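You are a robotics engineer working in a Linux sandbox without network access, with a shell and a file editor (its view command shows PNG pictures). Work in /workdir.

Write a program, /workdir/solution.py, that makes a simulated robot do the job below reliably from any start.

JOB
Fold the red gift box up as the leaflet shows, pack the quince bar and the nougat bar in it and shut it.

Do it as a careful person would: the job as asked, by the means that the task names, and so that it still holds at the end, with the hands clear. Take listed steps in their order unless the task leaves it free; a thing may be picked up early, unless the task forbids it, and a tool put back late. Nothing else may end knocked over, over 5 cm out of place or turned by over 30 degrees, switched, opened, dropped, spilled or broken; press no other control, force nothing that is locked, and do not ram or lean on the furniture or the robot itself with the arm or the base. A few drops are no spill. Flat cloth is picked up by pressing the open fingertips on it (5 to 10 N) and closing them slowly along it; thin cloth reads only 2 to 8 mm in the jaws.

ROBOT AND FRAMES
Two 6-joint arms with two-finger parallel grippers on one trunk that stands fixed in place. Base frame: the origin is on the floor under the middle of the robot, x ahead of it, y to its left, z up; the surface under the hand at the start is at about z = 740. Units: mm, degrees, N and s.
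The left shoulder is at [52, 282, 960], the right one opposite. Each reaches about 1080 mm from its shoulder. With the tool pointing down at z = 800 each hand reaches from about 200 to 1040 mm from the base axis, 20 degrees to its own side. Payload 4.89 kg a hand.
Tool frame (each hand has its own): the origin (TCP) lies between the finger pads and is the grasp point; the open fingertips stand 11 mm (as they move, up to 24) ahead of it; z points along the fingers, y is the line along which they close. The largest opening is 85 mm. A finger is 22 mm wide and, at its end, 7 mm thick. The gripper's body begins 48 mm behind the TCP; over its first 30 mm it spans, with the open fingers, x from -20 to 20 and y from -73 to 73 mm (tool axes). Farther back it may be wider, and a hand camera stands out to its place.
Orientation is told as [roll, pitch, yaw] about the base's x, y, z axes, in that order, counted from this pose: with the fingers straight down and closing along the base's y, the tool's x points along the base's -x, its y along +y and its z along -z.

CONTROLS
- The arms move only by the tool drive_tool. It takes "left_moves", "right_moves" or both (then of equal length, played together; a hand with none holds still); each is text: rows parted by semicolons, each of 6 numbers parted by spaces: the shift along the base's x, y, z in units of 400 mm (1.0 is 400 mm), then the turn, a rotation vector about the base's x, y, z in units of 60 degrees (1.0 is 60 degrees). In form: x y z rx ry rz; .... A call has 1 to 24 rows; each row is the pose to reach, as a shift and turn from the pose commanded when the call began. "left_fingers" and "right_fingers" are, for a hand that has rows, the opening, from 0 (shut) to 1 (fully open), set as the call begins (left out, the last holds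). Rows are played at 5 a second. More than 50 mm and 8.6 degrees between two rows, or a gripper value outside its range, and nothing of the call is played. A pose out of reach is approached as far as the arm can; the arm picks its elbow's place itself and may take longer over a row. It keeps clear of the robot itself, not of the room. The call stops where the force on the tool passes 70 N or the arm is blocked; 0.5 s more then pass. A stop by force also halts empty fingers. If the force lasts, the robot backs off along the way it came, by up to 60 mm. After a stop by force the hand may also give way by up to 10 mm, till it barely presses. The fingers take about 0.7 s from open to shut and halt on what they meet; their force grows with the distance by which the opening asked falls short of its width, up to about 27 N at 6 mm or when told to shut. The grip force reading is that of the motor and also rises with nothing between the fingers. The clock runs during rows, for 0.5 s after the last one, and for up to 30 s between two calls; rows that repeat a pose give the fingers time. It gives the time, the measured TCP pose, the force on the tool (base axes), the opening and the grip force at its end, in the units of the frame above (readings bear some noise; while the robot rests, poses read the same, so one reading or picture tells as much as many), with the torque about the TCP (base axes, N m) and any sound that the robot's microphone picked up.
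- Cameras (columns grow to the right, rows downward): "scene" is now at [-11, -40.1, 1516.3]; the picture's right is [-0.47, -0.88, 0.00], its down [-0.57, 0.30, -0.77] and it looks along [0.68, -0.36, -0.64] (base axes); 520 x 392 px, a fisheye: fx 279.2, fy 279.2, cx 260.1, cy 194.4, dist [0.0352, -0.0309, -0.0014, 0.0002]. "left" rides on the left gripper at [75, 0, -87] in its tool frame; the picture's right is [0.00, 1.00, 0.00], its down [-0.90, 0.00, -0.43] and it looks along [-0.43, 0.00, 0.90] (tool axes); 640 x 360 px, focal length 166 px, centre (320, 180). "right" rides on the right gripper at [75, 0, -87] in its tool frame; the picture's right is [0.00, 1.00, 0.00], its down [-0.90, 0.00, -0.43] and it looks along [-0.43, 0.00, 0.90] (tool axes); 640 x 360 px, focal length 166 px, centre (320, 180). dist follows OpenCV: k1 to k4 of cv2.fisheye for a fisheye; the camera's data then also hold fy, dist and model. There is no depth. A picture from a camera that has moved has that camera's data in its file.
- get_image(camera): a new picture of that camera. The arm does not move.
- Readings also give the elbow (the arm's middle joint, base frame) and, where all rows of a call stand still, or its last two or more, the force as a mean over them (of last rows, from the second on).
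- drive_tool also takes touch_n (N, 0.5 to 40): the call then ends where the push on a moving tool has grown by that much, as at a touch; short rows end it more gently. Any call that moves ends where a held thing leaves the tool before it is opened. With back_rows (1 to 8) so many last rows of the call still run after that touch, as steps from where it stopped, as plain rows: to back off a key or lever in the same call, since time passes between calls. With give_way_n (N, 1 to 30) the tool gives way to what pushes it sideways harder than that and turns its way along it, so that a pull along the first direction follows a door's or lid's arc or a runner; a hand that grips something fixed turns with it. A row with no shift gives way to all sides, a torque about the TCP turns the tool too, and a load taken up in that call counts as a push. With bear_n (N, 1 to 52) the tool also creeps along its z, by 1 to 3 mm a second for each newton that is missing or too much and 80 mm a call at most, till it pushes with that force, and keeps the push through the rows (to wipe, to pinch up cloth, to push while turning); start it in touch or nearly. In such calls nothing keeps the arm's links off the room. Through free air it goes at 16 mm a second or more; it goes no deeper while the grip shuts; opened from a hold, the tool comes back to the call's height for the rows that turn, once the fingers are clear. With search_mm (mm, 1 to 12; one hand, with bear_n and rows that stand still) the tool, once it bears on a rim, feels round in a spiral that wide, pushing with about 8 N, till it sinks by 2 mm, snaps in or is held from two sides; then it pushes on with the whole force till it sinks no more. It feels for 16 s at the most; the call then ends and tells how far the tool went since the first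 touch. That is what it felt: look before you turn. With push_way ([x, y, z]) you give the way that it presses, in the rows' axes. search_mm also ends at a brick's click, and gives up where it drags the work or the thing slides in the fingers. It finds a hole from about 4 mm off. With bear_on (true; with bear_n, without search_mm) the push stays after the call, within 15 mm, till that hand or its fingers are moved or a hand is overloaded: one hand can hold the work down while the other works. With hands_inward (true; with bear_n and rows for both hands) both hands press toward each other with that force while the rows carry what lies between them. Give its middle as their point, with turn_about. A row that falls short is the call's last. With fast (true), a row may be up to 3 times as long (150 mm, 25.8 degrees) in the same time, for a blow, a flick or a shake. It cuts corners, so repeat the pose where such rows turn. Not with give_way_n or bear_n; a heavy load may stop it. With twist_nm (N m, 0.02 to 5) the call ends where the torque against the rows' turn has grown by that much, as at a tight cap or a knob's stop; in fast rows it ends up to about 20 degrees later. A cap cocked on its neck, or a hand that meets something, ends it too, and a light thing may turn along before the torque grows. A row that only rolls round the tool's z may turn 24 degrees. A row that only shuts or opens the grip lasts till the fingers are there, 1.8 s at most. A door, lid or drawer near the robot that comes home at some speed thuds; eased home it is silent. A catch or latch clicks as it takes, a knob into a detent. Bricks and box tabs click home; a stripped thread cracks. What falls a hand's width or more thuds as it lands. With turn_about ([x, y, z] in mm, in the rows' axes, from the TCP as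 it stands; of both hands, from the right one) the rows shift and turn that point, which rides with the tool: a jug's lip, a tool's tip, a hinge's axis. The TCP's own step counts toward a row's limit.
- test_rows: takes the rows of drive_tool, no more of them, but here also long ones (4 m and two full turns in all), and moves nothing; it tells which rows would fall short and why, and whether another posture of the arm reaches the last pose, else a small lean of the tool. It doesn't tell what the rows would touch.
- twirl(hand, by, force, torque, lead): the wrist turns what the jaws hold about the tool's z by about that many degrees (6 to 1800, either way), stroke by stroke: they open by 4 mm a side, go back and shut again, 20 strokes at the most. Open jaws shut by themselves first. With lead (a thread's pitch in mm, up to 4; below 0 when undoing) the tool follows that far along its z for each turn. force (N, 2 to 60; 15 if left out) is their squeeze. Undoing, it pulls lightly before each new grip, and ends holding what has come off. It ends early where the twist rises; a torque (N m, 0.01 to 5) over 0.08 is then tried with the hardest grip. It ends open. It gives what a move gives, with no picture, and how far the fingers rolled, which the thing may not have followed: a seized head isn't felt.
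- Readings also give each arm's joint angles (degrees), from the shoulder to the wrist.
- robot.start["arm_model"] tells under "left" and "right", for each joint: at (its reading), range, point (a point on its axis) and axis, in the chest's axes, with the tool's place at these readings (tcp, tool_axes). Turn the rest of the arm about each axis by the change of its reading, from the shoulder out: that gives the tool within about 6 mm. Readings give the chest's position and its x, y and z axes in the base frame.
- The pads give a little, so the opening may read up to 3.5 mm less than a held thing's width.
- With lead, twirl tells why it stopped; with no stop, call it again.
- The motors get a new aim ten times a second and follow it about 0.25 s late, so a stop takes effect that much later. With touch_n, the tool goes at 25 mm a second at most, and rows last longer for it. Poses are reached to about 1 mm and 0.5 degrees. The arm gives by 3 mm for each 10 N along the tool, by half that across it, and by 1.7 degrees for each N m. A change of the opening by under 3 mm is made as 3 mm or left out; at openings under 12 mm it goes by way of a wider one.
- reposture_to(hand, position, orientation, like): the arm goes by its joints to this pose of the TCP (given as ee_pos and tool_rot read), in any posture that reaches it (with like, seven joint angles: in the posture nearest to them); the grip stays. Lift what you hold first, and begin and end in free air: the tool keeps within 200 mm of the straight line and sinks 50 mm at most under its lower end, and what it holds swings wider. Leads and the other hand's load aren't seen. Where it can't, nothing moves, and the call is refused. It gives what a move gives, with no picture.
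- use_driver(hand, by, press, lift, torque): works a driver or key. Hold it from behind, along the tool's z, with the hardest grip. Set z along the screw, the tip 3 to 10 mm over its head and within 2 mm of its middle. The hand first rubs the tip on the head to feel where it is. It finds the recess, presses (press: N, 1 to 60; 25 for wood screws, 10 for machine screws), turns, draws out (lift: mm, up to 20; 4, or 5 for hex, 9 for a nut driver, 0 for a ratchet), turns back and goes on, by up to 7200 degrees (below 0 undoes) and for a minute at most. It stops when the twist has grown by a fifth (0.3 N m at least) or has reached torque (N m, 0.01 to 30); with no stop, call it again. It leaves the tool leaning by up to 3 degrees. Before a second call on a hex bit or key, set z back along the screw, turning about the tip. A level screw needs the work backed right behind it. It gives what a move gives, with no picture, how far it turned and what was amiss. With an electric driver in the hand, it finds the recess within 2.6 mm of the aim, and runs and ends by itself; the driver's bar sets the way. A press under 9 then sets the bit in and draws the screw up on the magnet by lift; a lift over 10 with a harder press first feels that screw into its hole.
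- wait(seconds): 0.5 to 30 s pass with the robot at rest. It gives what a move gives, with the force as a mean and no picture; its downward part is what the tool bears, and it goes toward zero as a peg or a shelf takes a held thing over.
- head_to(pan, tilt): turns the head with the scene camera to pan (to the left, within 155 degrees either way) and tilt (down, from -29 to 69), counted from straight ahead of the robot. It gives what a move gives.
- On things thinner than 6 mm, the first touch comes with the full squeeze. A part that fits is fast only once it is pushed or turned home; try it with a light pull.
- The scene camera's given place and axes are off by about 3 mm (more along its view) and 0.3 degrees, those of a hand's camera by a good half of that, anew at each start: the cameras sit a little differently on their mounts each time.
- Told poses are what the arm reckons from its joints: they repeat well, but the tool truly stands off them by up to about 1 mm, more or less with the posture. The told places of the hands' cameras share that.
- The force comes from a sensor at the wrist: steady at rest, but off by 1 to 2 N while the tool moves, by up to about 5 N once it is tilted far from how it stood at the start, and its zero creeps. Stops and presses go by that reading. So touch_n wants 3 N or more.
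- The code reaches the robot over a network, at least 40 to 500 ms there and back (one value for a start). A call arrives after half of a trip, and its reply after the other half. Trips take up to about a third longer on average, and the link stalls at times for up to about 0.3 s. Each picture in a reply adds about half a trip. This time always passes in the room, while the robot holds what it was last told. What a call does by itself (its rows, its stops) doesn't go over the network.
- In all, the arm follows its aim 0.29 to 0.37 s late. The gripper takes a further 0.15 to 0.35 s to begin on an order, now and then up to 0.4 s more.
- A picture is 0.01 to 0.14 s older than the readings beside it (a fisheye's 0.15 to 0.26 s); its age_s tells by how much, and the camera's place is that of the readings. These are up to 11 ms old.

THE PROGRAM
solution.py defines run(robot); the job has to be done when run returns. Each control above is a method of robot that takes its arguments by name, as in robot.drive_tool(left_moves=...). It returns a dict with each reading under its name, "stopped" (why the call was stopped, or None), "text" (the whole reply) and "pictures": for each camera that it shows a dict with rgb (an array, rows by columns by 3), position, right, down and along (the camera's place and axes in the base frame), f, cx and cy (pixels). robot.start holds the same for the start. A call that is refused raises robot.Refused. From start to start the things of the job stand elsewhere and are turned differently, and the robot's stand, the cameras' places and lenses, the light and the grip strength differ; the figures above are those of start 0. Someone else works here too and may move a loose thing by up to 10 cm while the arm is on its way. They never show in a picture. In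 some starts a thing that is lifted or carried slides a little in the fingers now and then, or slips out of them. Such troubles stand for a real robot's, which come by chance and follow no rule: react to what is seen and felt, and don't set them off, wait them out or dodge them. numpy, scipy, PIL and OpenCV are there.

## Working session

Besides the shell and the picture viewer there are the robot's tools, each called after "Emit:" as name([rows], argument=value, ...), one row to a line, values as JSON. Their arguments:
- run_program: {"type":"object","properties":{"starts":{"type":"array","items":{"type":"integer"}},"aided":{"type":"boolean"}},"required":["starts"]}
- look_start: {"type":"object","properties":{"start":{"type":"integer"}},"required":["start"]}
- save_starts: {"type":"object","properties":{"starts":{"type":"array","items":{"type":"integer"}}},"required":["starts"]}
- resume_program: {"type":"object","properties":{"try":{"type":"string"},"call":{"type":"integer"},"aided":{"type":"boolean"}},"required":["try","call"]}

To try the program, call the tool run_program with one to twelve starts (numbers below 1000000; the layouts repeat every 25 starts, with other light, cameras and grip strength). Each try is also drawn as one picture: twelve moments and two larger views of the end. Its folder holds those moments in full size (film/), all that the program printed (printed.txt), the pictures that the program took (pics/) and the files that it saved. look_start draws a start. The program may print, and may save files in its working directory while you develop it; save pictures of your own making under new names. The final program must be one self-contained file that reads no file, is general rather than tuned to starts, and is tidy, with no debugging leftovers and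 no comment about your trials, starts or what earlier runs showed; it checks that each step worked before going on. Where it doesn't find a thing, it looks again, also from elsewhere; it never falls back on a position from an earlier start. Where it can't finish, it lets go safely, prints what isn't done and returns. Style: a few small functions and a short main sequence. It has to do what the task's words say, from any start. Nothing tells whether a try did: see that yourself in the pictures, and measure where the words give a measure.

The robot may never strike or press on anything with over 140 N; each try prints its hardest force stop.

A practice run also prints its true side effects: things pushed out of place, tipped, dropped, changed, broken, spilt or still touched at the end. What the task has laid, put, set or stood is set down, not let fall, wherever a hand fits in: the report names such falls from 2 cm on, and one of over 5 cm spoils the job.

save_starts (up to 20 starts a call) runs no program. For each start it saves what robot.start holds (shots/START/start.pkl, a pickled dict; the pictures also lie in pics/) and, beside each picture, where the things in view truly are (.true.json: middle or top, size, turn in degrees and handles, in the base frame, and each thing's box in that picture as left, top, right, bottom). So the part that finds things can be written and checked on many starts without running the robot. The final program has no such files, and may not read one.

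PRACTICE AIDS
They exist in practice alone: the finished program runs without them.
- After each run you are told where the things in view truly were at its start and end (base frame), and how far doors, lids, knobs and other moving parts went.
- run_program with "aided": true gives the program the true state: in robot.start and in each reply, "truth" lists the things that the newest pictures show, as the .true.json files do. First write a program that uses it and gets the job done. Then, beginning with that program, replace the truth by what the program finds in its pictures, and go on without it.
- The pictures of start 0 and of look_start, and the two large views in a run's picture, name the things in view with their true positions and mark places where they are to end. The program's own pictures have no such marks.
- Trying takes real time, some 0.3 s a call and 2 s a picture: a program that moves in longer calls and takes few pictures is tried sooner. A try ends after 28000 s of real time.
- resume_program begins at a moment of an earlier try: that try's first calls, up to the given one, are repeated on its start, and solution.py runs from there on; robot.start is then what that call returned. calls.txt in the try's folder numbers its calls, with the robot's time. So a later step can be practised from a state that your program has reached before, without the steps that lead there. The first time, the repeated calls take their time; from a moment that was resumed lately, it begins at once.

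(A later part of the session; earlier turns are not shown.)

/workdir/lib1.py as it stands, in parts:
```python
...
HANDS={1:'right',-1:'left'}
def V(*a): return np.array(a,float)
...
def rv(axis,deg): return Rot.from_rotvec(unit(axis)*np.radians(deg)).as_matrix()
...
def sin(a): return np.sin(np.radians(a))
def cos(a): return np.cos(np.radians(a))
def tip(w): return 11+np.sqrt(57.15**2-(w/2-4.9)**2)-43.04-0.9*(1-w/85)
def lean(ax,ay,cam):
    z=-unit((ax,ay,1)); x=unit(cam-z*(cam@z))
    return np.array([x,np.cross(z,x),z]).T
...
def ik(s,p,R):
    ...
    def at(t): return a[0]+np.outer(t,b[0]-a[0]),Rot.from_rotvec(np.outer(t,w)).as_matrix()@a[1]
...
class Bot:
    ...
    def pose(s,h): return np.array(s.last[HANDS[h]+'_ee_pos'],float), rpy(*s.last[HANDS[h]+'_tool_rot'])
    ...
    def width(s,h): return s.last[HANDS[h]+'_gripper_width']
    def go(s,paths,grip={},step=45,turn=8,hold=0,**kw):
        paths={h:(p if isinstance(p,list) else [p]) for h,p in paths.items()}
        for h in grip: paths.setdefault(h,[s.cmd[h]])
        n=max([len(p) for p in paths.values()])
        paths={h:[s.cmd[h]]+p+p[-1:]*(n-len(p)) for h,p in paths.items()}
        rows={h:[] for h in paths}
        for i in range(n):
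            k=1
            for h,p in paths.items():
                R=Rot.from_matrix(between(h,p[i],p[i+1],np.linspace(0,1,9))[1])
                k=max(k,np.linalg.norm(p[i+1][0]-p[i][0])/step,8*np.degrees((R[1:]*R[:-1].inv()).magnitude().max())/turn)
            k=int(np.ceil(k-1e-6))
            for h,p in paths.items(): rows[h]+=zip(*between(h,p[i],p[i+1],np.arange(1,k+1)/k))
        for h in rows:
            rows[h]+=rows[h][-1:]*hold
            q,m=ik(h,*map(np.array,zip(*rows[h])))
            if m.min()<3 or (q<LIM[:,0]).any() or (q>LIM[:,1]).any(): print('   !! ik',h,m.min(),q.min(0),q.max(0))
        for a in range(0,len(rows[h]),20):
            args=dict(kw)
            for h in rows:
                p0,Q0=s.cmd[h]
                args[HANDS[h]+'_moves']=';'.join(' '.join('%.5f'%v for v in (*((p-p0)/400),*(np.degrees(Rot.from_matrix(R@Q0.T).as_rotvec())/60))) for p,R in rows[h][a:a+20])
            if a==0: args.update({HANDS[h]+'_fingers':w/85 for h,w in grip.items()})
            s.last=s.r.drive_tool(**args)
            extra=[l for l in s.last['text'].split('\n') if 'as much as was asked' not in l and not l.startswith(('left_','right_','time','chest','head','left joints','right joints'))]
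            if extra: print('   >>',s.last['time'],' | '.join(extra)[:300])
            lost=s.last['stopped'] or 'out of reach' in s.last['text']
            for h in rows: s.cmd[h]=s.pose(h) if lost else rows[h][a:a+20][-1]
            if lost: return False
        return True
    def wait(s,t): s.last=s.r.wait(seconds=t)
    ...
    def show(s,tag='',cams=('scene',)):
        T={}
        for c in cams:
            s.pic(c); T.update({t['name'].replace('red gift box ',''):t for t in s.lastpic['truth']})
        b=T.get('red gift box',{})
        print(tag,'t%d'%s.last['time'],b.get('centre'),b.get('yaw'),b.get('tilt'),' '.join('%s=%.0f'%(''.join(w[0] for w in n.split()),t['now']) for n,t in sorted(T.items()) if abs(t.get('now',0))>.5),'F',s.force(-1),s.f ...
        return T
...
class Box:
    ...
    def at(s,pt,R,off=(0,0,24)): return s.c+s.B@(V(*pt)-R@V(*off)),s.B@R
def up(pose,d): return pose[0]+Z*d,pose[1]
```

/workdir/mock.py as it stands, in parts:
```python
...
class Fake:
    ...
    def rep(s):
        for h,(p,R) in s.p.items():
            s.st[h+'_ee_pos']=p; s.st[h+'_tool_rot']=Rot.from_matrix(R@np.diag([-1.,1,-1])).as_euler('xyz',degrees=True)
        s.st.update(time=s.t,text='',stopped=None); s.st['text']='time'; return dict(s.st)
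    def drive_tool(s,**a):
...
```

```bash
cd /workdir && cat tr.py cam.py kin.py o3.py mont.py mock.py; ls runs; cat runs/021_start2/calls.txt | tail -55
```

```text
import json,glob,numpy as np,pickle,sys
def things(i):
    d={}
    for f in sorted(glob.glob(f'shots/{i}/pics/*.true.json')):
        for t in json.load(open(f))['things']: d[t['name']]=t
    return d
if __name__=='__main__':
  for i in range(int(sys.argv[1]),int(sys.argv[2])):
    d=things(i)
    b=d['red gift box']
    print(i,b['centre'],b['size'],b['yaw'],[ (n,d[n]['centre'],d[n]['size'],d[n]['yaw']) for n in d if 'red gift' not in n])
    if len(sys.argv)>3:
      a=np.radians(b['yaw']);R=np.array([[np.cos(a),np.sin(a),0],[-np.sin(a),np.cos(a),0],[0,0,1]])
      for n,t in d.items():
        if 'pivot' in t:
            L=lambda p:np.round(R@(np.array(p)-b['centre']))
            print('   ',n,'c',L(t['centre']),'piv',L(t['pivot']),'h',[L(h) for h in t.get('handles',[])],t['shut_open'],np.round(R@t['axis'],1))
import numpy as np, cv2
def project(pic,P):
    P=np.asarray(P,float); d=P-np.array(pic['position'])
    x,y,z=d@np.array(pic['right']),d@np.array(pic['down']),d@np.array(pic['along'])
    if pic.get('model')=='fisheye':
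        r=np.hypot(x,y)+1e-9; t=np.arctan2(r,z); k=pic['dist']
        s=t*(1+k[0]*t**2+k[1]*t**4+k[2]*t**6+k[3]*t**8)/r
        s=np.where(t<1.3,s,np.nan)
    else: s=np.where(z>1,1/np.maximum(z,1),np.nan)
    return np.stack([pic['cx']+pic['f']*x*s,pic['cy']+pic.get('fy',pic['f'])*y*s],-1)
def ortho(pic,P):
    uv=np.nan_to_num(project(pic,P),nan=-99).astype(np.float32)
    return cv2.remap(pic['rgb'],uv[...,0]-.5,uv[...,1]-.5,cv2.INTER_LINEAR)
import json
def load(f):
    p=json.load(open(f[:-4]+'.json')); p['rgb']=cv2.imread(f)[...,::-1].copy(); return p
import numpy as np
SIDE={'left':-1,'right':1}
LIM=np.array([[-170,170],[-95,112],[2,164],[-66,273],[-170,170],[-175,175.]])
def ik(hand,p,R,links=False):
    """vectorised; returns joints (deg), reach margin"""
    m=np.array([1,SIDE[hand],1.]); p=np.asarray(p,float)*m; tz=R[...,:,2]*m; tx=R[...,:,0]*m
    base=np.array([60,-420,960.])
    w=p-242*tz-base
    q1=np.arctan2(w[...,1],w[...,0])-np.arcsin(np.clip(134/np.hypot(w[...,0],w[...,1]),-1,1))
    z0=np.zeros_like(q1)
    n=np.stack([-np.sin(q1),np.cos(q1),z0],-1); e=np.stack([np.cos(q1),np.sin(q1),z0],-1)
    u=np.cross(tz,n); u=u/np.linalg.norm(u,axis=-1,keepdims=True)
    dot=lambda a,b:(a*b).sum(-1)
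    q5=np.arccos(dot(tz,n))
    w1=w-100*u-134*n
    a,h=dot(w1,e),w1[...,2]; D=np.hypot(a,h)
    q3=np.arccos(np.clip((D*D-425**2-392**2)/(2*425*392),-1,1))
    q2=np.arctan2(a,h)-np.arctan2(392*np.sin(q3),425+392*np.cos(q3))
    phi=np.arctan2(dot(u,e),u[...,2])
    q4=q2+q3+np.pi/2-phi
    q6=np.arctan2(-dot(tx,np.cross(tz,u)),-dot(tx,u))
    q=np.degrees(np.stack([q1,q2,q3,q4,q5,q6],-1))
    if links:
        el=425*(np.sin(q2)[...,None]*e+np.cos(q2)[...,None]*np.array([0,0,1.]))
        return q,817-D,{k:(v+base)*m for k,v in dict(elbow=el,w1=w1,w2=w-100*u,w3=w).items()},n*m,u*m
    return q,817-D
if __name__=='__main__':
    from lib0 import *
    print(ik('left',[836.7,-80.4,953.3],rpy(.2,-39.7,-57.2)),[18.3,50.2,61.8,144.9,66.5,-31.8])
    print(ik('right',[763.4,-425.9,1003.2],rpy(.2,-39.9,32.9)),[-22.3,20,103,148.3,58.1,-47.9])
    print(ik('left',[883,-230,926],rpy(0,-40,-57)))
from cam import *; import sys
def unproject(pic,uv,z):
    x=(uv[:,0]-pic['cx'])/pic['f']; y=(uv[:,1]-pic['cy'])/pic.get('fy',pic['f'])
    if pic.get('model')=='fisheye':
        x,y=cv2.fisheye.undistortPoints(np.stack([x,y],-1)[None],np.eye(3),np.array(pic['dist']))[0].T
    d=np.outer(x,pic['right'])+np.outer(y,pic['down'])+pic['along']
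    t=(z-pic['position'][2])/d[:,2]
    return (pic['position']+d*t[:,None])[t>0]
def edge(pic):
    im=cv2.GaussianBlur(pic['rgb'],(0,0),.8).astype(float); r,g,b=im.transpose(2,0,1)
    m=((g>r*1.0)&(b>.7*g)&(g>50)).astype(np.uint8)
    m=cv2.morphologyEx(m,cv2.MORPH_OPEN,np.ones((3,3)))
    n,l,st,_=cv2.connectedComponentsWithStats(m); k=1+st[1:,4].argmax()
    c=max(cv2.findContours((l==k).astype(np.uint8),cv2.RETR_EXTERNAL,cv2.CHAIN_APPROX_NONE)[0],key=len)[:,0]+.5
    P=unproject(pic,c,740)[:,:2]; P=P[np.hypot(*(P-[600,200]).T)<400]
    best=(0,)
    for a in np.arange(-70,20,.5):
        n=np.array([np.cos(np.radians(a)),np.sin(np.radians(a))]); d=P@n
        h,e=np.histogram(d,np.arange(100,700,2)); h=np.convolve(h,[1,1,1],'same')
        if h.max()>best[0]: best=(h.max(),a,e[h.argmax()]+1,n)
    Q=P[abs(P@best[3]-best[2])<5]; vx,vy,x,y=cv2.fitLine(Q.astype(np.float32),cv2.DIST_HUBER,0,.01,.01)[:,0]
    n=np.array([vy,-vx]); n*=np.sign(n@best[3])
    return len(Q),round(float(np.degrees(np.arctan2(n[1],n[0]))),1),round(float(n@([650,150]-np.array([x,y]))),1)
if __name__=='__main__':
  for f in ['runs/020_start2/pics/000_scene.png','runs/020_start27/pics/000_scene.png','runs/020_start2/pics/000_left.png','runs/020_start27/pics/000_left.png']: print(edge(load(f)))
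  print([edge(load(f'shots/{i}/pics/000_scene.png'))[1:] for i in range(25)])
import sys,glob,cv2,numpy as np
# usage: mont.py run pattern cols scale [x0 x1 y0 y1] 
run=sorted(glob.glob(f'runs/{sys.argv[1]}*'))[-1]; fs=sorted(glob.glob(f'{run}/pics/{sys.argv[2]}.png'))
fs=[f for f in fs if '/000_' not in f]
cols=int(sys.argv[3]); sc=float(sys.argv[4]); ims=[]
if len(sys.argv)>9: fs=eval('fs['+sys.argv[9]+']')
for f in fs:
    im=cv2.imread(f)
    if len(sys.argv)>8: x0,x1,y0,y1=map(int,sys.argv[5:9]); im=im[y0:y1,x0:x1]
    im=cv2.resize(im,None,fx=sc,fy=sc,interpolation=cv2.INTER_CUBIC); cv2.putText(im,f.split('/')[-1][:-4],(3,14),0,.5,(255,255,0),1); ims.append(im)
H=max(i.shape[0] for i in ims);W=max(i.shape[1] for i in ims)
ims=[cv2.copyMakeBorder(i,0,H-i.shape[0],0,W-i.shape[1],0) for i in ims]
while len(ims)%cols: ims.append(ims[0]*0)
cv2.imwrite('v/a.png',np.vstack([np.hstack(ims[i:i+cols]) for i in range(0,len(ims),cols)]))
# kinematic dry run: python3 mock.py  (checks rows + ik only)
import sys,pickle,numpy as np
import solution as S
from solution import *
class Fake:
    Refused=Exception
    def __init__(s,start,boxes):
        s.start=dict(start); s.st=dict(start); s.boxes=boxes; s.t=0; s.n=0
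        s.p={h:(np.array(start[h+'_ee_pos'],float),rpy(*start[h+'_tool_rot'])) for h in('left','right')}
    def rep(s):
        for h,(p,R) in s.p.items():
            s.st[h+'_ee_pos']=p; s.st[h+'_tool_rot']=Rot.from_matrix(R@np.diag([-1.,1,-1])).as_euler('xyz',degrees=True)
        s.st.update(time=s.t,text='',stopped=None); s.st['text']='time'; return dict(s.st)
    def drive_tool(s,**a):
        for h in s.p:
            if h+'_moves' not in a: continue
            rows=np.array([[float(v) for v in r.split()] for r in a[h+'_moves'].split(';')]); p0,R0=s.p[h]; pp,RR=p0,R0
            for r in rows:
                p,R=p0+r[:3]*400,Rot.from_rotvec(np.radians(r[3:]*60)).as_matrix()@R0
                assert np.linalg.norm(p-pp)<=50 and np.degrees(Rot.from_matrix(R@RR.T).magnitude())<=8.6
                pp,RR=p,R
            s.p[h]=(p,R)
        s.t+=len(rows)*.2+.8; s.n+=1
        return s.rep()
    def wait(s,seconds): s.t+=seconds; return s.rep()
    def get_image(s,camera):
        x,y,yaw=s.boxes[0]
        if len(s.boxes)>1: s.boxes.pop(0)
        r=s.rep(); r['pictures']={camera:None}; r['truth']=[dict(name='red gift box',centre=[x,y,741],yaw=yaw)]; return r
if __name__=='__main__':
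    Bot.show=(lambda f:lambda s,*a,**k:(s.pic('scene'),{'red gift box':s.lastpic['truth'][0]})[1])(0)
    f=Fake(pickle.load(open('shots/2/start.pkl','rb')),eval(sys.argv[1]))
    S.run(f); print('calls',f.n,'time',f.t)
003_start3
004_start3
005_start3
006_start2
007_start2
008_start2
009_start2
010_start2
011_start2
012_start2
013_start2
014_start2
015_start2
016_start2
017_start2
018_start2
019_start2
020_start2
020_start27
021_start2
1 0.1 s get_image
2 3.7 s drive_tool
3 4.9 s drive_tool
4 6.3 s drive_tool
5 7.5 s drive_tool
6 11.5 s drive_tool
7 11.8 s get_image
8 12.1 s get_image
9 12.4 s get_image
10 13.9 s drive_tool
11 14.2 s get_image
12 19.1 s drive_tool
13 20.1 s drive_tool
14 21.5 s drive_tool
15 24.4 s drive_tool
16 24.6 s get_image
17 27.6 s drive_tool
18 27.8 s get_image
19 28.2 s get_image
20 31.3 s drive_tool
21 31.5 s get_image
22 33.2 s drive_tool
23 33.4 s get_image
24 36.2 s drive_tool
25 37.5 s drive_tool
26 39.5 s drive_tool
27 40.7 s drive_tool
28 42.3 s drive_tool
29 42.5 s get_image
30 45.7 s drive_tool
31 61.4 s wait
32 61.6 s get_image
33 61.9 s get_image
34 62.3 s get_image
35 66.0 s drive_tool
36 66.2 s get_image
37 72.0 s drive_tool
38 75.2 s drive_tool
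39 76.6 s drive_tool
40 78.2 s drive_tool
41 79.8 s drive_tool
42 81.2 s drive_tool
43 84.5 s drive_tool
44 100.2 s wait
45 100.4 s get_image
46 103.0 s drive_tool
47 103.2 s get_image
48 103.5 s get_image
49 103.9 s get_image
```

View /workdir/start0/pics/000_scene.png

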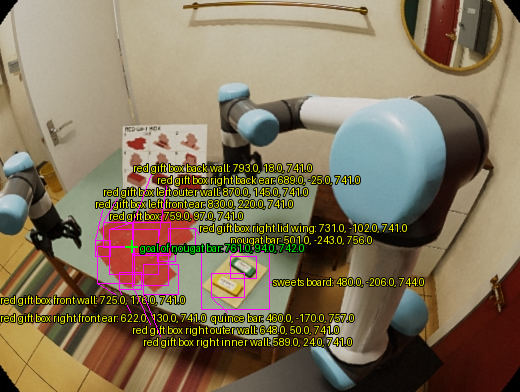

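```bash
cd /workdir && ls runs/021_start2 runs/021_start2/film runs/021_start2/pics; cat runs/021_start2/printed.txt; python3 tr.py 0 25
```

```text
runs/021_start2:
calls.txt
film
film.png
pics
printed.txt
solution.py

runs/021_start2/film:
00_0s.png
01_6s.png
02_12s.png
03_20s.png
04_28s.png
05_33s.png
06_43s.png
07_62s.png
08_72s.png
09_84s.png
10_100s.png
11_104s.png

runs/021_start2/pics:
000_left.json
000_left.png
000_right.json
000_right.png
000_scene.json
000_scene.png
001_scene.json
001_scene.png
009_scene.json
009_scene.png
010_left.json
010_left.png
011_right.json
011_right.png
013_scene.json
013_scene.png
019_scene.json
019_scene.png
021_scene.json
021_scene.png
022_right.json
022_right.png
024_scene.json
024_scene.png
026_scene.json
026_scene.png
033_scene.json
033_scene.png
037_scene.json
037_scene.png
038_left.json
038_left.png
039_right.json
039_right.png
041_scene.json
041_scene.png
054_scene.json
054_scene.png
056_scene.json
056_scene.png
057_left.json
057_left.png
058_right.json
058_right.png
start t0 [707.0, 56.0, 741.0] -102.0 0  F [0. 0. 0.] [0. 0. 0.]
[-0.5  0.5  3.4] [-0.9  0.   3.1]
stroke t11 [650.0, 141.0, 741.0] -133.0 0  F [ 2.1 -0.3  4.8] [ 2.8 -2.9  8. ]
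1 [119.7 123.1  25.7]
-1 [-121.1  122.4   24.8]
caged t13 [650.0, 141.0, 741.0] -133.0 0  F [-0.1 -0.3 -0.3] [ 0.1 -0.1 -0.8]
rocked t24 [636.0, 155.0, 778.0] -134.0 43 bw=-1 fw=-5 F [-2.2  1.9  0.7] [ 0.9 -1.9  1.8]
behind t27 [636.0, 155.0, 777.0] -134.0 42 bw=-1 fw=-5 F [-1.1  2.4  0.3] [ 0.9 -2.5  1.8]
down t31 [645.0, 147.0, 741.0] -134.0 0 bw=59 fw=-6 rlw=1 F [ 2.3 -0.7 10.3] [ 2.1 -3.1  1.8]
100 t33 [645.0, 147.0, 741.0] -134.0 0 bw=85 fw=-6 rlw=1 F [ 1.1 -0.1 10.6] [ 2.7 -3.4  2.7]
   >> 37.5 stopped in row 4 (left hand): the held thing left the tool; the commanded pose is now the measured one
strip t42 [645.0, 150.0, 741.0] -134.0 0 bw=39 rlw=2 F [-6.8 -0.9 21.2] [ 1.1 -2.5  1.5]
   >> 45.7 the right forearm leant on something, up to 12 N
after hold t61 [645.0, 150.0, 741.0] -134.0 0 bw=131 lwt=1 l=1 rlw=1 F [-5.5 -0.9 20.4] [ 1.8 -2.6  3.2]
   >> 66.0 the right forearm leant on something, up to 14 N
released t66 [645.0, 150.0, 741.0] -134.0 0 bw=73 lwt=1 rlw=1 F [-6.  -0.8 21.1] [ 1.  -1.7  1.6]
front t100 [653.0, 146.0, 741.0] -137.0 0 bw=72 fw=149 lfe=-18 lwt=1 l=1 rfe=-18 rlw=1 rwt=1 F [-3.2  6.3  3.8] [-0.4 -2.5 22.1]
released t103 [653.0, 146.0, 741.0] -137.0 0 bw=72 fw=89 lfe=-7 l=1 rfe=-7 rlw=1 rwt=1 F [-0.6  1.   0.3] [ 0.4 -3.1 21.7]
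0 [759.0, 97.0, 741.0] [181.0, 112.0, 2.0] -157.0 [('quince bar', [460.0, -170.0, 757.0], [95.0, 40.0, 18.0], -148.0), ('nougat bar', [501.0, -243.0, 756.0], [90.0, 36.0, 17.0], -155.0), ('sweets board', [480.0, -206.0, 744.0], [140.0, 180.0, 8.0], -151.0)]
1 [731.0, 124.0, 741.0] [181.0, 112.0, 2.0] -25.0 [('quince bar', [484.0, -177.0, 757.0], [95.0, 40.0, 18.0], -124.0), ('nougat bar', [551.0, -228.0, 756.0], [90.0, 36.0, 17.0], -131.0)]
2 [707.0, 56.0, 741.0] [181.0, 112.0, 2.0] -102.0 [('quince bar', [464.0, -151.0, 757.0], [95.0, 40.0, 18.0], 179.0), ('nougat bar', [458.0, -235.0, 756.0], [90.0, 36.0, 17.0], 172.0), ('sweets board', [461.0, -193.0, 744.0], [140.0, 180.0, 8.0], 176.0)]
3 [691.0, 93.0, 741.0] [181.0, 112.0, 2.0] -160.0 [('quince bar', [472.0, -175.0, 757.0], [95.0, 40.0, 18.0], 49.0), ('nougat bar', [412.0, -116.0, 756.0], [90.0, 36.0, 17.0], 42.0), ('gift box leaflet', [973.0, -290.0, 873.0], [420.0, 193.0, 265.0], -147.0), ('sweets board', [442.0, -146.0, 744.0], [140.0, 180.0, 8.0], 46.0)]
4 [801.0, 239.0, 741.0] [181.0, 112.0, 2.0] -172.0 [('quince bar', [627.0, -59.0, 757.0], [95.0, 40.0, 18.0], 77.0), ('nougat bar', [546.0, -36.0, 756.0], [90.0, 36.0, 17.0], 70.0), ('sweets board', [587.0, -48.0, 744.0], [140.0, 180.0, 8.0], 74.0)]
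5 [775.0, 216.0, 741.0] [181.0, 112.0, 2.0] -46.0 [('quince bar', [749.0, -221.0, 757.0], [95.0, 40.0, 18.0], -17.0), ('nougat bar', [778.0, -142.0, 756.0], [90.0, 36.0, 17.0], -24.0), ('sweets board', [763.0, -181.0, 744.0], [140.0, 180.0, 8.0], -20.0)]
6 [681.0, -30.0, 741.0] [181.0, 112.0, 2.0] -64.0 [('quince bar', [499.0, -326.0, 757.0], [95.0, 40.0, 18.0], -95.0), ('nougat bar', [582.0, -338.0, 756.0], [90.0, 36.0, 17.0], -102.0), ('sweets board', [540.0, -332.0, 744.0], [140.0, 180.0, 8.0], -98.0)]
7 [769.0, 100.0, 741.0] [181.0, 112.0, 2.0] -149.0 [('quince bar', [694.0, -275.0, 757.0], [95.0, 40.0, 18.0], 41.0), ('nougat bar', [642.0, -209.0, 756.0], [90.0, 36.0, 17.0], 34.0), ('sweets board', [668.0, -242.0, 744.0], [140.0, 180.0, 8.0], 38.0)]
8 [692.0, 79.0, 741.0] [181.0, 112.0, 2.0] -53.0 [('quince bar', [536.0, -91.0, 757.0], [95.0, 40.0, 18.0], 37.0), ('nougat bar', [489.0, -21.0, 756.0], [90.0, 36.0, 17.0], 30.0), ('sweets board', [512.0, -56.0, 744.0], [140.0, 180.0, 8.0], 34.0)]
9 [820.0, 145.0, 741.0] [181.0, 112.0, 2.0] -12.0 [('quince bar', [545.0, -23.0, 757.0], [95.0, 40.0, 18.0], 114.0), ('nougat bar', [467.0, -53.0, 756.0], [90.0, 36.0, 17.0], 107.0), ('sweets board', [506.0, -38.0, 744.0], [140.0, 180.0, 8.0], 111.0)]
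10 [775.0, -39.0, 741.0] [181.0, 112.0, 2.0] -139.0 [('quince bar', [548.0, -236.0, 757.0], [95.0, 40.0, 18.0], -137.0), ('nougat bar', [602.0, -301.0, 756.0], [90.0, 36.0, 17.0], -144.0), ('sweets board', [575.0, -268.0, 744.0], [140.0, 180.0, 8.0], -140.0)]
11 [703.0, 223.0, 741.0] [181.0, 112.0, 2.0] -128.0 [('quince bar', [506.0, -113.0, 757.0], [95.0, 40.0, 18.0], 9.0), ('nougat bar', [497.0, -29.0, 756.0], [90.0, 36.0, 17.0], 2.0), ('sweets board', [502.0, -71.0, 744.0], [140.0, 180.0, 8.0], 6.0)]
12 [773.0, 22.0, 741.0] [181.0, 112.0, 2.0] -134.0 [('quince bar', [522.0, -166.0, 757.0], [95.0, 40.0, 18.0], -153.0), ('nougat bar', [557.0, -243.0, 756.0], [90.0, 36.0, 17.0], -160.0), ('sweets board', [540.0, -205.0, 744.0], [140.0, 180.0, 8.0], -156.0)]
13 [764.0, 14.0, 741.0] [181.0, 112.0, 2.0] -177.0 [('quince bar', [430.0, -203.0, 757.0], [95.0, 40.0, 18.0], -65.0), ('nougat bar', [508.0, -171.0, 756.0], [90.0, 36.0, 17.0], -72.0), ('sweets board', [469.0, -187.0, 744.0], [140.0, 180.0, 8.0], -68.0)]
14 [780.0, 149.0, 741.0] [181.0, 112.0, 2.0] 63.0 [('quince bar', [588.0, -152.0, 757.0], [95.0, 40.0, 18.0], 147.0), ('nougat bar', [540.0, -221.0, 756.0], [90.0, 36.0, 17.0], 140.0), ('sweets board', [564.0, -187.0, 744.0], [140.0, 180.0, 8.0], 144.0)]
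15 [726.0, 197.0, 741.0] [181.0, 112.0, 2.0] -105.0 [('quince bar', [381.0, -170.0, 757.0], [95.0, 40.0, 18.0], -64.0), ('nougat bar', [458.0, -137.0, 756.0], [90.0, 36.0, 17.0], -71.0), ('gift box leaflet', [982.0, -239.0, 873.0], [420.0, 193.0, 265.0], -152.0), ('sweets board', [420.0, -153.0, 744.0], [140.0, 180.0, 8.0], -67.0)]
16 [664.0, 102.0, 741.0] [181.0, 112.0, 2.0] -21.0 [('quince bar', [422.0, -160.0, 757.0], [95.0, 40.0, 18.0], -39.0), ('nougat bar', [478.0, -97.0, 756.0], [90.0, 36.0, 17.0], -46.0)]
17 [747.0, 171.0, 741.0] [181.0, 112.0, 2.0] -156.0 [('quince bar', [420.0, -60.0, 757.0], [95.0, 40.0, 18.0], -80.0), ('nougat bar', [503.0, -49.0, 756.0], [90.0, 36.0, 17.0], -87.0), ('sweets board', [462.0, -54.0, 744.0], [140.0, 180.0, 8.0], -83.0)]
18 [803.0, 122.0, 741.0] [181.0, 112.0, 2.0] -137.0 [('quince bar', [624.0, -208.0, 757.0], [95.0, 40.0, 18.0], 7.0), ('nougat bar', [618.0, -125.0, 756.0], [90.0, 36.0, 17.0], 0.0), ('sweets board', [621.0, -167.0, 744.0], [140.0, 180.0, 8.0], 4.0)]
19 [722.0, 109.0, 741.0] [181.0, 112.0, 2.0] 150.0 [('quince bar', [466.0, -120.0, 757.0], [95.0, 40.0, 18.0], 126.0), ('nougat bar', [396.0, -165.0, 756.0], [90.0, 36.0, 17.0], 119.0), ('sweets board', [431.0, -143.0, 744.0], [140.0, 180.0, 8.0], 123.0)]
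20 [724.0, 121.0, 741.0] [181.0, 112.0, 2.0] -117.0 [('quince bar', [501.0, -83.0, 757.0], [95.0, 40.0, 18.0], 121.0), ('nougat bar', [427.0, -122.0, 756.0], [90.0, 36.0, 17.0], 114.0), ('sweets board', [464.0, -102.0, 744.0], [140.0, 180.0, 8.0], 118.0)]
21 [698.0, 91.0, 741.0] [181.0, 112.0, 2.0] -123.0 [('quince bar', [487.0, -228.0, 757.0], [95.0, 40.0, 18.0], -34.0), ('nougat bar', [538.0, -161.0, 756.0], [90.0, 36.0, 17.0], -41.0), ('sweets board', [512.0, -195.0, 744.0], [140.0, 180.0, 8.0], -37.0)]
22 [790.0, 65.0, 741.0] [181.0, 112.0, 2.0] -139.0 [('quince bar', [448.0, -116.0, 757.0], [95.0, 40.0, 18.0], -90.0), ('nougat bar', [532.0, -120.0, 756.0], [90.0, 36.0, 17.0], -97.0), ('sweets board', [490.0, -118.0, 744.0], [140.0, 180.0, 8.0], -93.0)]
23 [743.0, 113.0, 741.0] [181.0, 112.0, 2.0] -158.0 [('quince bar', [492.0, -221.0, 757.0], [95.0, 40.0, 18.0], -13.0), ('nougat bar', [515.0, -141.0, 756.0], [90.0, 36.0, 17.0], -20.0), ('sweets board', [504.0, -181.0, 744.0], [140.0, 180.0, 8.0], -16.0)]
24 [778.0, 44.0, 741.0] [181.0, 112.0, 2.0] -23.0 [('quince bar', [587.0, -235.0, 757.0], [95.0, 40.0, 18.0], -21.0), ('nougat bar', [621.0, -158.0, 756.0], [90.0, 36.0, 17.0], -28.0), ('sweets board', [604.0, -196.0, 744.0], [140.0, 180.0, 8.0], -24.0)]
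```

View /workdir/runs/021_start2/film.png

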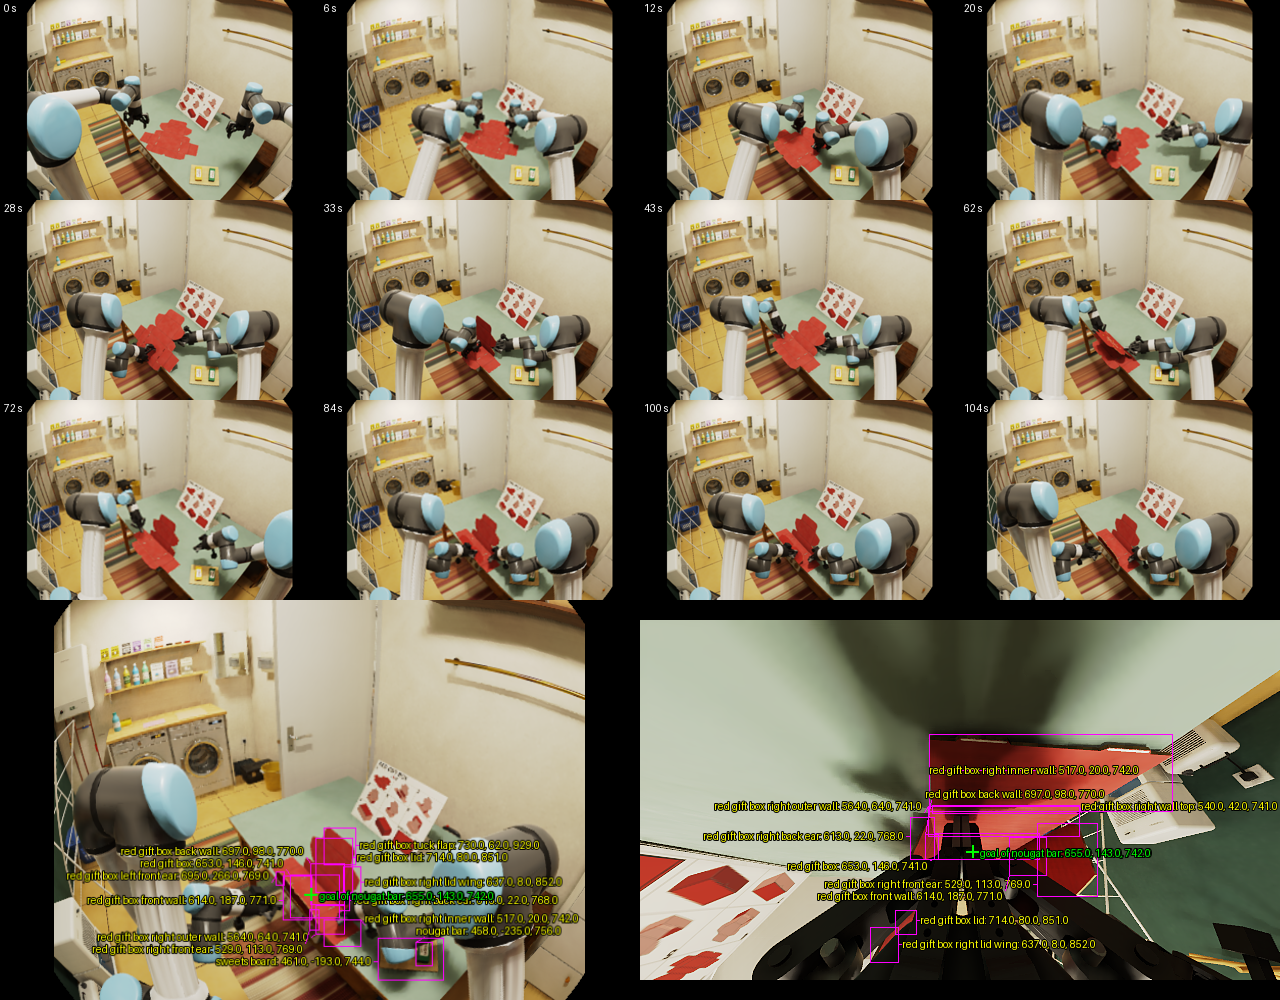

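```bash
cd /workdir && cat > geo.py <<'EOF'
# offline clearance checker, box frame (z=0 table)
import numpy as np, cv2
from scipy.spatial import cKDTree
from lib1 import *
def fill(poly,h=2.5):
    poly=np.array(poly,float); lo,hi=poly.min(0),poly.max(0)
    g=np.stack(np.meshgrid(np.arange(lo[0],hi[0],h*2),np.arange(lo[1],hi[1],h*2)),-1).reshape(-1,2)
    g=g[[cv2.pointPolygonTest(poly.astype(np.float32),tuple(map(float,p)),False)>0 for p in g]]
    e=[a+(b-a)*np.linspace(0,1,int(np.linalg.norm(b-a)/h)+2)[:,None] for a,b in zip(poly,np.roll(poly,-1,0))]
    P=np.vstack([g.reshape(-1,2)]+e); return np.c_[P,np.full(len(P),.9)]
rect=lambda a,b,c,d:[(a,c),(b,c),(b,d),(a,d)]
EAR=[(88.3,58.5),(138,59.5),(140,61),(140,98.5),(116,112.3),(88.3,114)]
WING=[(82.5,119),(95,121.5),(106,129),(116,139),(125,150),(134.5,165),(134.5,202.5),(82.5,220.5)]
PAN={'base':(None,None,None,rect(-90.5,90.5,-56,56)),'fw':('base',(0,-56),-X,rect(-88.3,88.3,-116,-56)),'bw':('base',(0,56),X,rect(-88.3,88.3,56,116)),
 'lid':('bw',(0,116),X,rect(-82.5,82.5,116,225.5)),'tuck':('lid',(0,225.5),X,[(-78.5,225.5),(78.5,225.5),(78.5,257),(72,273),(57,279.5),(-57,279.5),(-72,273),(-78.5,257)])}
for s,n in((1,'R'),(-1,'L')):
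    m=lambda p,sy=1:np.array(p)*[s,sy]
    PAN.update({'fe'+n:('fw',(s*88.3,0),-s*Y,m(EAR,-1)),'be'+n:('bw',(s*88.3,0),-s*Y,m(EAR)),'w'+n:('lid',(s*82.5,0),-s*Y,m(WING)),
     'ow'+n:('base',(s*90.5,0),-s*Y,m(rect(90.5,150.7,-56,56))),'wt'+n:('ow'+n,(s*150.7,0),-s*Y,m(rect(150.7,155.5,-54,54))),'iw'+n:('wt'+n,(s*155.5,0),-s*Y,m([(155.5,-53.5),(215,-50.5),(215,50.5),(155.5,53.5)]))})
PTS={k:fill(v[3]) for k,v in PAN.items()}
def place(k,P,A):
    while PAN[k][0]:
        par,o,ax,_=PAN[k]; o=V(*o,.9); P=o+(P-o)@rv(ax,A.get(k,0)).T; k=par
    return P
def panels(A): return {k:place(k,P,A) for k,P in PTS.items()}
_G={}
def gripper(w):
    """surface points in the tool frame, labels"""
    if w in _G: return _G[w]
    t=tip(w); out=[]; lab=[]
    def slab(x0,x1,y0,y1,z,name,cap=False):
        P=fill(rect(x0,x1,y0,y1),2 if name[0]=='f' else 4)
        if not cap: P=P[(np.minimum(abs(P[:,0]-x0),abs(P[:,0]-x1))<.1)|(np.minimum(abs(P[:,1]-y0),abs(P[:,1]-y1))<.1)]
        P[:,2]=z; out.append(P); lab.extend([name]*len(P))
    for z in np.arange(t,-76,-2.):
        d=t-z; c=63+10*min(w/40,1)
        yo=np.interp(d,[0,3,6,38,46,t+65-30*w/85,t+70,t+80],[w/2+7,w/2+7,w/2+12,w/2+13,w/2+22,c,c,45+28*w/85])
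        yi=w/2 if d<38 else np.interp(z,[-55,t-38],[0,w/2]); hx=np.interp(d,[39,44,60],[11,15,19])
        for g in(1,-1): slab(-hx,hx,*sorted((g*yi,g*yo)),z,('f' if d<40 else 'k')+'+-'[g<0],d==0)
    slab(-19,19,-22,22,-48,'palm',True)
    for z in np.arange(-76,-250,-4.):
        a=np.linspace(0,6.28,40); r=37.5 if z<-96 else 30
        out.append(np.c_[r*np.cos(a),42*np.sin(a),0*a+z]); lab+=['body']*40
        if -120<z<-80: slab(30,97,-22,22,z,'cam',z>-86)
        if -127<z<-80: slab(-56,-20,-25,25,z,'block',z>-86)
    _G[w]=np.vstack(out),np.array(lab); return _G[w]
def clear(pose,w,A,skip=(),limit=12,extra={}):
    G,lab=gripper(w); W=pose[0]-V(0,0,740)+G@pose[1].T; T=cKDTree(W); res=[]
    for k,P in {**panels(A),**extra}.items():
        if k in skip: continue
        d,i=T.query(P,distance_upper_bound=limit); j=d.argmin()
        if d[j]<limit: res.append('%s:%s %.0f'%(k,lab[i[j]],d[j]))
    j=W[:,2].argmin()
    if W[j,2]<limit: res.append('table:%s %.0f'%(lab[j],W[j,2]))
    return ', '.join(res)
def pushed(pose,w,A,k,lo=-30,hi=179,gap=2.):
    """largest angle of flap k that still touches the gripper (searching down from hi), contact point"""
    G,lab=gripper(w); W=pose[0]-V(0,0,740)+G@pose[1].T; T=cKDTree(W)
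    for a in np.arange(hi,lo,-1.):
        P=place(k,PTS[k],{**A,k:a}); d,i=T.query(P,distance_upper_bound=gap); j=d.argmin()
        if d[j]<gap: return a,str(lab[i[j]]),P[j].round().tolist()
def pts(pose,w): return pose[0]-V(0,0,740)+gripper(w)[0]@pose[1].T
B0=Box(0,0,0)
EOF
cat > g1.py <<'EOF'
from geo import *
s=1
hold=B0.at((-45,-56,30),lean(-.5,0,-X)); H={'holder':pts(hold,2)}
def ear(f,a,r,ln,cam,z=14):
    R=lean(*ln,cam); return B0.at(V(88.3,f*56,z)+r*V(cos(a),-f*sin(a),0),R)
print('front')
for a in(-45,-20,20,60,100,130,145):
    p=ear(-1,a,38,(.3,0),X); A=dict(fw=88,bw=85)
    print(a,pushed(p,0,A,'feR',hi=min(a+60,179)),clear(p,0,A,('feR',),extra=H))
print('back')
for a,r,ln in((-45,48,(.9,0)),(-20,42,(.9,0)),(20,40,(.85,-.2)),(60,38,(.7,-.45)),(100,36,(.5,-.6)),(130,36,(.4,-.65)),(145,36,(.4,-.65))):
    p=ear(1,a,r,ln,X); A=dict(fw=88,bw=85,feR=90)
    print(a,pushed(p,0,A,'beR',hi=min(a+60,179)),clear(p,0,A,('beR',),extra=H))
print('back cam -Y')
for a,r,ln in((-45,48,(.9,0)),(-20,42,(.9,0)),(20,40,(.85,-.2)),(60,38,(.7,-.45)),(100,36,(.5,-.6)),(130,36,(.4,-.65)),(145,36,(.4,-.65))):
    p=ear(1,a,r,ln,V(ln[0],ln[1],0)); A=dict(fw=88,bw=85,feR=90)
    print(a,pushed(p,0,A,'beR',hi=min(a+60,179)),clear(p,0,A,('beR',),extra=H))
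EOF
python3 g1.py
```

```text
front
-45 (np.float64(-12.0), 'k-', [117.0, -64.0, 56.0]) table:f+ 11
-20 (np.float64(5.0), 'f-', [126.0, -54.0, 52.0]) owR:f- 12, table:f+ 11
20 (np.float64(44.0), 'f-', [117.0, -29.0, 30.0]) owR:f- 10, table:f+ 11
60 (np.float64(79.0), 'f-', [96.0, -17.0, 20.0]) owR:f- 10, table:f+ 11
100 (np.float64(123.0), 'f+', [72.0, -32.0, 25.0]) base:f- 10, owR:f- 10, table:f+ 11
130 (np.float64(155.0), 'k+', [65.0, -47.0, 58.0]) base:f+ 10, fw:k+ 3, table:f+ 11
145 (np.float64(179.0), 'k+', [88.0, -58.0, 59.0]) base:f+ 10, fw:k+ 0, table:f+ 11
back
-45 (np.float64(-18.0), 'f+', [137.0, 76.0, 42.0]) table:f+ 7
-20 (np.float64(4.0), 'f+', [140.0, 56.0, 44.0]) owR:f+ 9, table:f+ 7
20 (np.float64(42.0), 'f+', [122.0, 28.0, 26.0]) owR:f+ 5, table:f+ 6
60 (np.float64(79.0), 'f+', [97.0, 13.0, 17.0]) owR:f+ 5, table:f+ 6
100 (np.float64(116.0), 'f-', [73.0, 26.0, 21.0]) base:f+ 6, fw:k+ 5, feR:k+ 1, owR:f+ 6, table:f+ 7
130 (np.float64(144.0), 'f-', [56.0, 34.0, 20.0]) base:f+ 6, fw:k+ 1, feR:k+ 1, table:f+ 7
145 (np.float64(157.0), 'f-', [47.0, 40.0, 20.0]) base:f+ 7, fw:k+ 1, feR:k+ 1, table:f+ 7
back cam -Y
-45 (np.float64(-18.0), 'f+', [137.0, 76.0, 42.0]) table:f+ 7
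-20 (np.float64(4.0), 'f+', [140.0, 56.0, 44.0]) owR:f+ 9, table:f+ 7
20 (np.float64(43.0), 'f+', [118.0, 31.0, 26.0]) owR:f- 6, table:f+ 7
60 (np.float64(79.0), 'f+', [97.0, 14.0, 27.0]) owR:f- 6, table:f+ 7
100 (np.float64(118.0), 'f+', [70.0, 22.0, 21.0]) base:f- 6, fw:k+ 1, feR:k+ 1, owR:f- 6, table:f+ 7
130 (np.float64(145.0), 'f+', [56.0, 35.0, 20.0]) base:f- 6, fw:k+ 7, feR:k+ 1, table:f+ 7
145 (np.float64(160.0), 'f-', [60.0, 47.0, 19.0]) base:f- 6, fw:k+ 11, bw:f- 11, feR:k- 3, table:f+ 7
```

```bash
cd /workdir && cat > g1.py <<'EOF'
from geo import *
hold=B0.at((-45,-56,30),lean(-.5,0,-X)); H={'holder':pts(hold,2)}
def ear(f,a,r,ln,cam,z=14):
    R=lean(*ln,cam); return B0.at(V(88.3,f*56,z)+r*V(cos(a),-f*sin(a),0),R)
def sweep(f,k,keys,A,cam):
    keys=np.array(keys,float)
    for a in np.linspace(keys[0,0],keys[-1,0],10):
        r,lx,ly=[np.interp(a,keys[:,0],keys[:,i]) for i in(1,2,3)]
        p=ear(f,a,r,(lx,ly),cam)
        print(round(a),pushed(p,0,A,k,hi=min(a+60,179)),clear(p,0,A,(k,'base','owR'),limit=16,extra=H))
print('front')
sweep(-1,'feR',[(-45,45,.3,-.3),(20,40,.3,-.1),(90,36,.2,0),(140,38,.1,0)],dict(fw=88,bw=85,beR=90),-Y)
print('back')
sweep(1,'beR',[(-45,48,1.1,0),(0,44,1.1,-.1),(45,40,.9,-.35),(90,36,.5,-.42),(145,36,.2,-.45)],dict(fw=88,bw=85),-Y)
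EOF
python3 g1.py | sed 's/np.float64//'
```

```text
front
-45 ((-24.0), 'f-', [136.0, -78.0, 19.0]) table:f- 9
-24 ((-7.444444444444443), 'f-', [138.0, -63.0, 19.0]) table:f- 10
-4 ((16.111111111111114), 'f+', [122.0, -47.0, 24.0]) table:f- 10
17 ((38.66666666666667), 'f+', [116.0, -35.0, 25.0]) table:f- 11
37 ((60.22222222222223), 'f+', [108.0, -22.0, 25.0]) table:f- 11
58 ((78.77777777777779), 'f+', [97.0, -13.0, 25.0]) table:f- 12
78 ((99.33333333333334), 'f+', [84.0, -32.0, 25.0]) beR:f+ 14, table:f- 12
99 ((124.88888888888891), 'f+', [71.0, -32.0, 25.0]) beR:f- 14, table:f- 13
119 ((144.0), 'f+', [60.0, -36.0, 30.0]) table:f- 13
140 ((162.0), 'f+', [50.0, -44.0, 19.0]) fw:k- 10, table:f- 13
back
-45 ((-20.0), 'f+', [137.0, 77.0, 42.0]) wR:k+ 12, table:f- 9
-24 ((-1.8888888888888857), 'f+', [140.0, 61.0, 41.0]) wtR:f- 15, table:f- 9
-3 ((17.22222222222222), 'f+', [131.0, 45.0, 29.0]) wtR:f- 10, iwR:f- 13, table:f- 8
18 ((39.33333333333333), 'f+', [123.0, 30.0, 26.0]) wtR:f- 13, table:f- 8
39 ((59.44444444444444), 'f+', [111.0, 18.0, 17.0]) table:f- 7
61 ((78.55555555555556), 'f+', [98.0, 9.0, 23.0]) table:f- 7
82 ((95.66666666666666), 'f+', [83.0, 8.0, 23.0]) table:f- 7
103 ((118.77777777777777), 'f+', [74.0, 31.0, 21.0]) table:f- 8
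124 ((141.0), 'f+', [61.0, 36.0, 20.0]) table:f- 8
145 ((163.0), 'f+', [55.0, 47.0, 19.0]) bw:f- 12, table:f- 8
```

```bash
cd /workdir
python3 - <<'EOF'
s=open('lib1.py').read()
a=s.index("        for a in range(0,len(rows[h]),20):"); b=s.index("    def wait(")
s=s[:a]+'''        a=0
        while a<len(rows[h]):
            args=dict(kw)
            for h in rows:
                p0,Q0=s.cmd[h]
                args[HANDS[h]+'_moves']=';'.join(' '.join('%.5f'%v for v in (*((p-p0)/400),*(np.degrees(Rot.from_matrix(R@Q0.T).as_rotvec())/60))) for p,R in rows[h][a:a+20])
            if a==0: args.update({HANDS[h]+'_fingers':w/85 for h,w in grip.items()})
            s.last=s.r.drive_tool(**args)
            extra=[l for l in s.last['text'].split('\\n') if 'as much as was asked' not in l and not l.startswith(('left_','right_','time','chest','head','left joints','right joints'))]
            if extra: print('   >>',s.last['time'],' | '.join(extra)[:300])
            lost=s.last['stopped'] or 'out of reach' in s.last['text']
            for h in rows: s.cmd[h]=s.pose(h) if lost else rows[h][a:a+20][-1]
            if lost and 'left the tool' in s.last['text']:
                a+=int(s.last['text'].split('in row ')[1].split()[0])-1
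                return s.go({h:rows[h][a:] for h in rows},step=49,turn=8.5,**kw)
            if lost: return False
            a+=20
        return True
'''+s[b:]
open('lib1.py','w').write(s)
EOF
cat >> steps.py <<'EOF'
def wall_grip(box,s,z=30): return box.at((s*(45+.5*(z-30)),-56,z),lean(s*.5,0,s*X))
def hold_wall(b,box,s):
    b.go({s:[wall_grip(box,s,110),wall_grip(box,s,30)]},{s:40})
    b.go({},{s:0},hold=3)
def let_go(b,box,s,then=[]):
    b.go({},{s:35},hold=2)
    b.go({s:[wall_grip(box,s,110)]+then})
BACK_EAR=[(-45,48,1.1,0),(0,44,1.1,-.1),(45,40,.9,-.35),(90,36,.5,-.42),(145,36,.2,-.45)]
FRONT_EAR=[(-45,45,.3,-.3),(20,40,.3,-.1),(90,36,.2,0),(145,38,.1,0)]
def ear_pose(box,s,f,a,z=14,out=0):
    keys=np.array(BACK_EAR if f>0 else FRONT_EAR)
    r,lx,ly=[np.interp(a,keys[:,0],keys[:,i]) for i in(1,2,3)]
    return box.at((s*(88.3+(r+out)*cos(a)),f*(56-(r+out)*sin(a)),z),lean(s*lx,ly,-Y))
def ears(b,box,s,end=145):
    for f in(1,-1):
        P=lambda *a,**k:ear_pose(box,s,f,*a,**k)
        b.go({s:[P(-45,90,35 if f>0 else 0),P(-45)]},{s:0})
        b.go({s:[P(a) for a in np.linspace(-45,end,12)[1:]]},hold=1); b.show('ear %d %d'%(s,f),('scene',HANDS[s]))
        b.go({s:[P(a) for a in np.linspace(end,50,6)[1:]]+[P(45,80,10)]}); b.show('  rest',('scene',HANDS[s]))
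def side(b,box,s,y=-12):
    h=-s; held=b.cmd[h]; pivot=box.at((h*92,0,0),np.eye(3),(0,0,0))[0]
    def rolled(a):
        T=rv(box.B@Y,-s*a); return pivot+T@(held[0]-pivot),T@held[1]
    def at(x,z,ln,w=0):
        R=lean(s*ln,0,-Y); return box.at((s*x,y,z),R,(0,-w/2*np.sign(R[0,1]*s),tip(w)))
    arc=lambda r,a,ln:at(90.5+r*cos(a),r*sin(a),ln)
    b.go({s:[at(245,100,1),at(245,34,1)],h:[rolled(6),rolled(12)]},{s:0}); b.show('rolled',('scene',HANDS[s]))
    b.go({s:[at(190,32,1),arc(105,35,1),arc(100,50,.85),arc(95,65,.7),arc(95,78,.55)],h:[rolled(12),rolled(4),rolled(0)]},step=25); b.show('raised',('scene',HANDS[s]))
    b.go({s:at(110,95,.36,50)},{s:50},hold=2)
    b.go({s:[at(85,100,.36,50),at(62,92,.36,50),at(50,68,.36,50)]},step=20); b.show('over',('scene',HANDS[s]))
    b.go({s:[at(50,45,.3,50),at(53,28,.1,50)]},step=20); b.show('down',('scene',HANDS[s]))
    b.go({s:at(70,22,0,28)},{s:28},hold=2); b.show('28',('scene',HANDS[s]))
    b.go({s:at(88.5,15,0)},hold=1)
    b.go({},{s:0},hold=4); b.show('pinched %.1f'%b.width(s),('scene',HANDS[s]))
    b.go({},{s:30},hold=2)
    b.go({s:at(88.5,110,.2)}); b.show('side done',('scene',HANDS[s]))
EOF
cat > m2.py <<'EOF'
def run(robot):
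    b=Bot(robot)
    box=Box(653,146,-137)
    hold_wall(b,box,-1)
    b.go({1:up(b.cmd[1],70)},hold=2); b.cmd[1]=b.pose(1)
    box=b.box('held')
    ears(b,box,1)
    hold_wall(b,box,1); let_go(b,box,-1)
    ears(b,box,-1)
    side(b,box,-1)
EOF
cat > arms.py <<'EOF'
import numpy as np, kin
def caps(h,p,R):
    q,m,L,n,u=kin.ik({1:'right',-1:'left'}[h],p,R,True); z=R[:,2]; base=np.array([60,-420*h,960.])
    return {'upper':(base+138*n,L['elbow']+138*n,58),'elbow':(L['elbow']+190*n,L['elbow'],58),'fore':(L['elbow'],L['w1'],42),'w1':(L['w1']-20*n,L['w2'],42),'w2':(L['w2']-25*u,L['w3'],42),'w3':(L['w3']-25*z,p-100*z,42),'cam':(p-100*z,p-100*z+78*R[:,0],22),
      'jaw':(p-65*z+45*R[:,1],p-65*z-45*R[:,1],22)}
def samp(c): return c[0]+np.linspace(0,1,12)[:,None]*(c[1]-c[0])
def gap(P):
    A,B=caps(1,*P[1]),caps(-1,*P[-1])
    d=min((np.linalg.norm(samp(a)[:,None]-samp(b)[None],axis=-1).min()-a[2]-b[2],ka,kb) for ka,a in A.items() for kb,b in B.items())
    t=min((min(c[0][2],c[1][2])-c[2]-740,k,s) for s,C in(('R',A),('L',B)) for k,c in C.items() if k!='jaw')
    return d,t
EOF
python3 - <<'EOF'
s=open('mock.py').read()
a=s.index("        for h in s.p:\n"); b=s.index("        s.t+=len(rows)")
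s=s[:a]+'''        seq={}
        for h in s.p:
            if h+'_moves' not in a: continue
            rows=np.array([[float(v) for v in r.split()] for r in a[h+'_moves'].split(';')]); p0,R0=s.p[h]; pp,RR=p0,R0; seq[h]=[]
            for r in rows:
                p,R=p0+r[:3]*400,Rot.from_rotvec(np.radians(r[3:]*60)).as_matrix()@R0
                assert np.linalg.norm(p-pp)<=50 and np.degrees(Rot.from_matrix(R@RR.T).magnitude())<=8.6
                pp,RR=p,R; seq[h].append((p,R))
        G=[]
        for i in range(len(rows)):
            for h in seq: s.p[h]=seq[h][i]
            G.append(arms.gap({1:s.p['right'],-1:s.p['left']}))
        d,t=min(g[0] for g in G),min(g[1] for g in G)
        if d[0]<25 or t[0]<30: print('call',s.n,'arms %.0f %s %s'%d,'| table %.0f %s %s'%t)
'''+s[b:]
s=s.replace("import sys,pickle,numpy as np","import sys,pickle,numpy as np,arms")
s=s.replace("    S.run(f)","    if len(sys.argv)>2: exec(sys.argv[2]); f.rep(); f.start=dict(f.st)\n    S.run(f)")
open('mock.py','w').write(s)
EOF
cat lib1.py steps.py m2.py > solution.py; python3 mock.py "[(653,146,-137)]" "bx=Box(653,146,-137); f.p={'left':bx.at((30,-130,90),rv(X,50)@lean(0,0,-Y)),'right':bx.at((138,20,0),lean(.7,0,X))}"
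```

```text
   !! ik -1 -34.00239363045819 [  -2.6   39.8    0.    43.3   60.1 -135.9] [ -0.6  84.9  75.   91.9  73.3 -58.5]
   !! ik -1 -9.29566921373305 [-10.5  44.5   0.   40.6  67.6 -65.7] [ -4.3  85.3  70.5  98.8  74.1 -53.2]
calls 29 time 64.60000000000001
```

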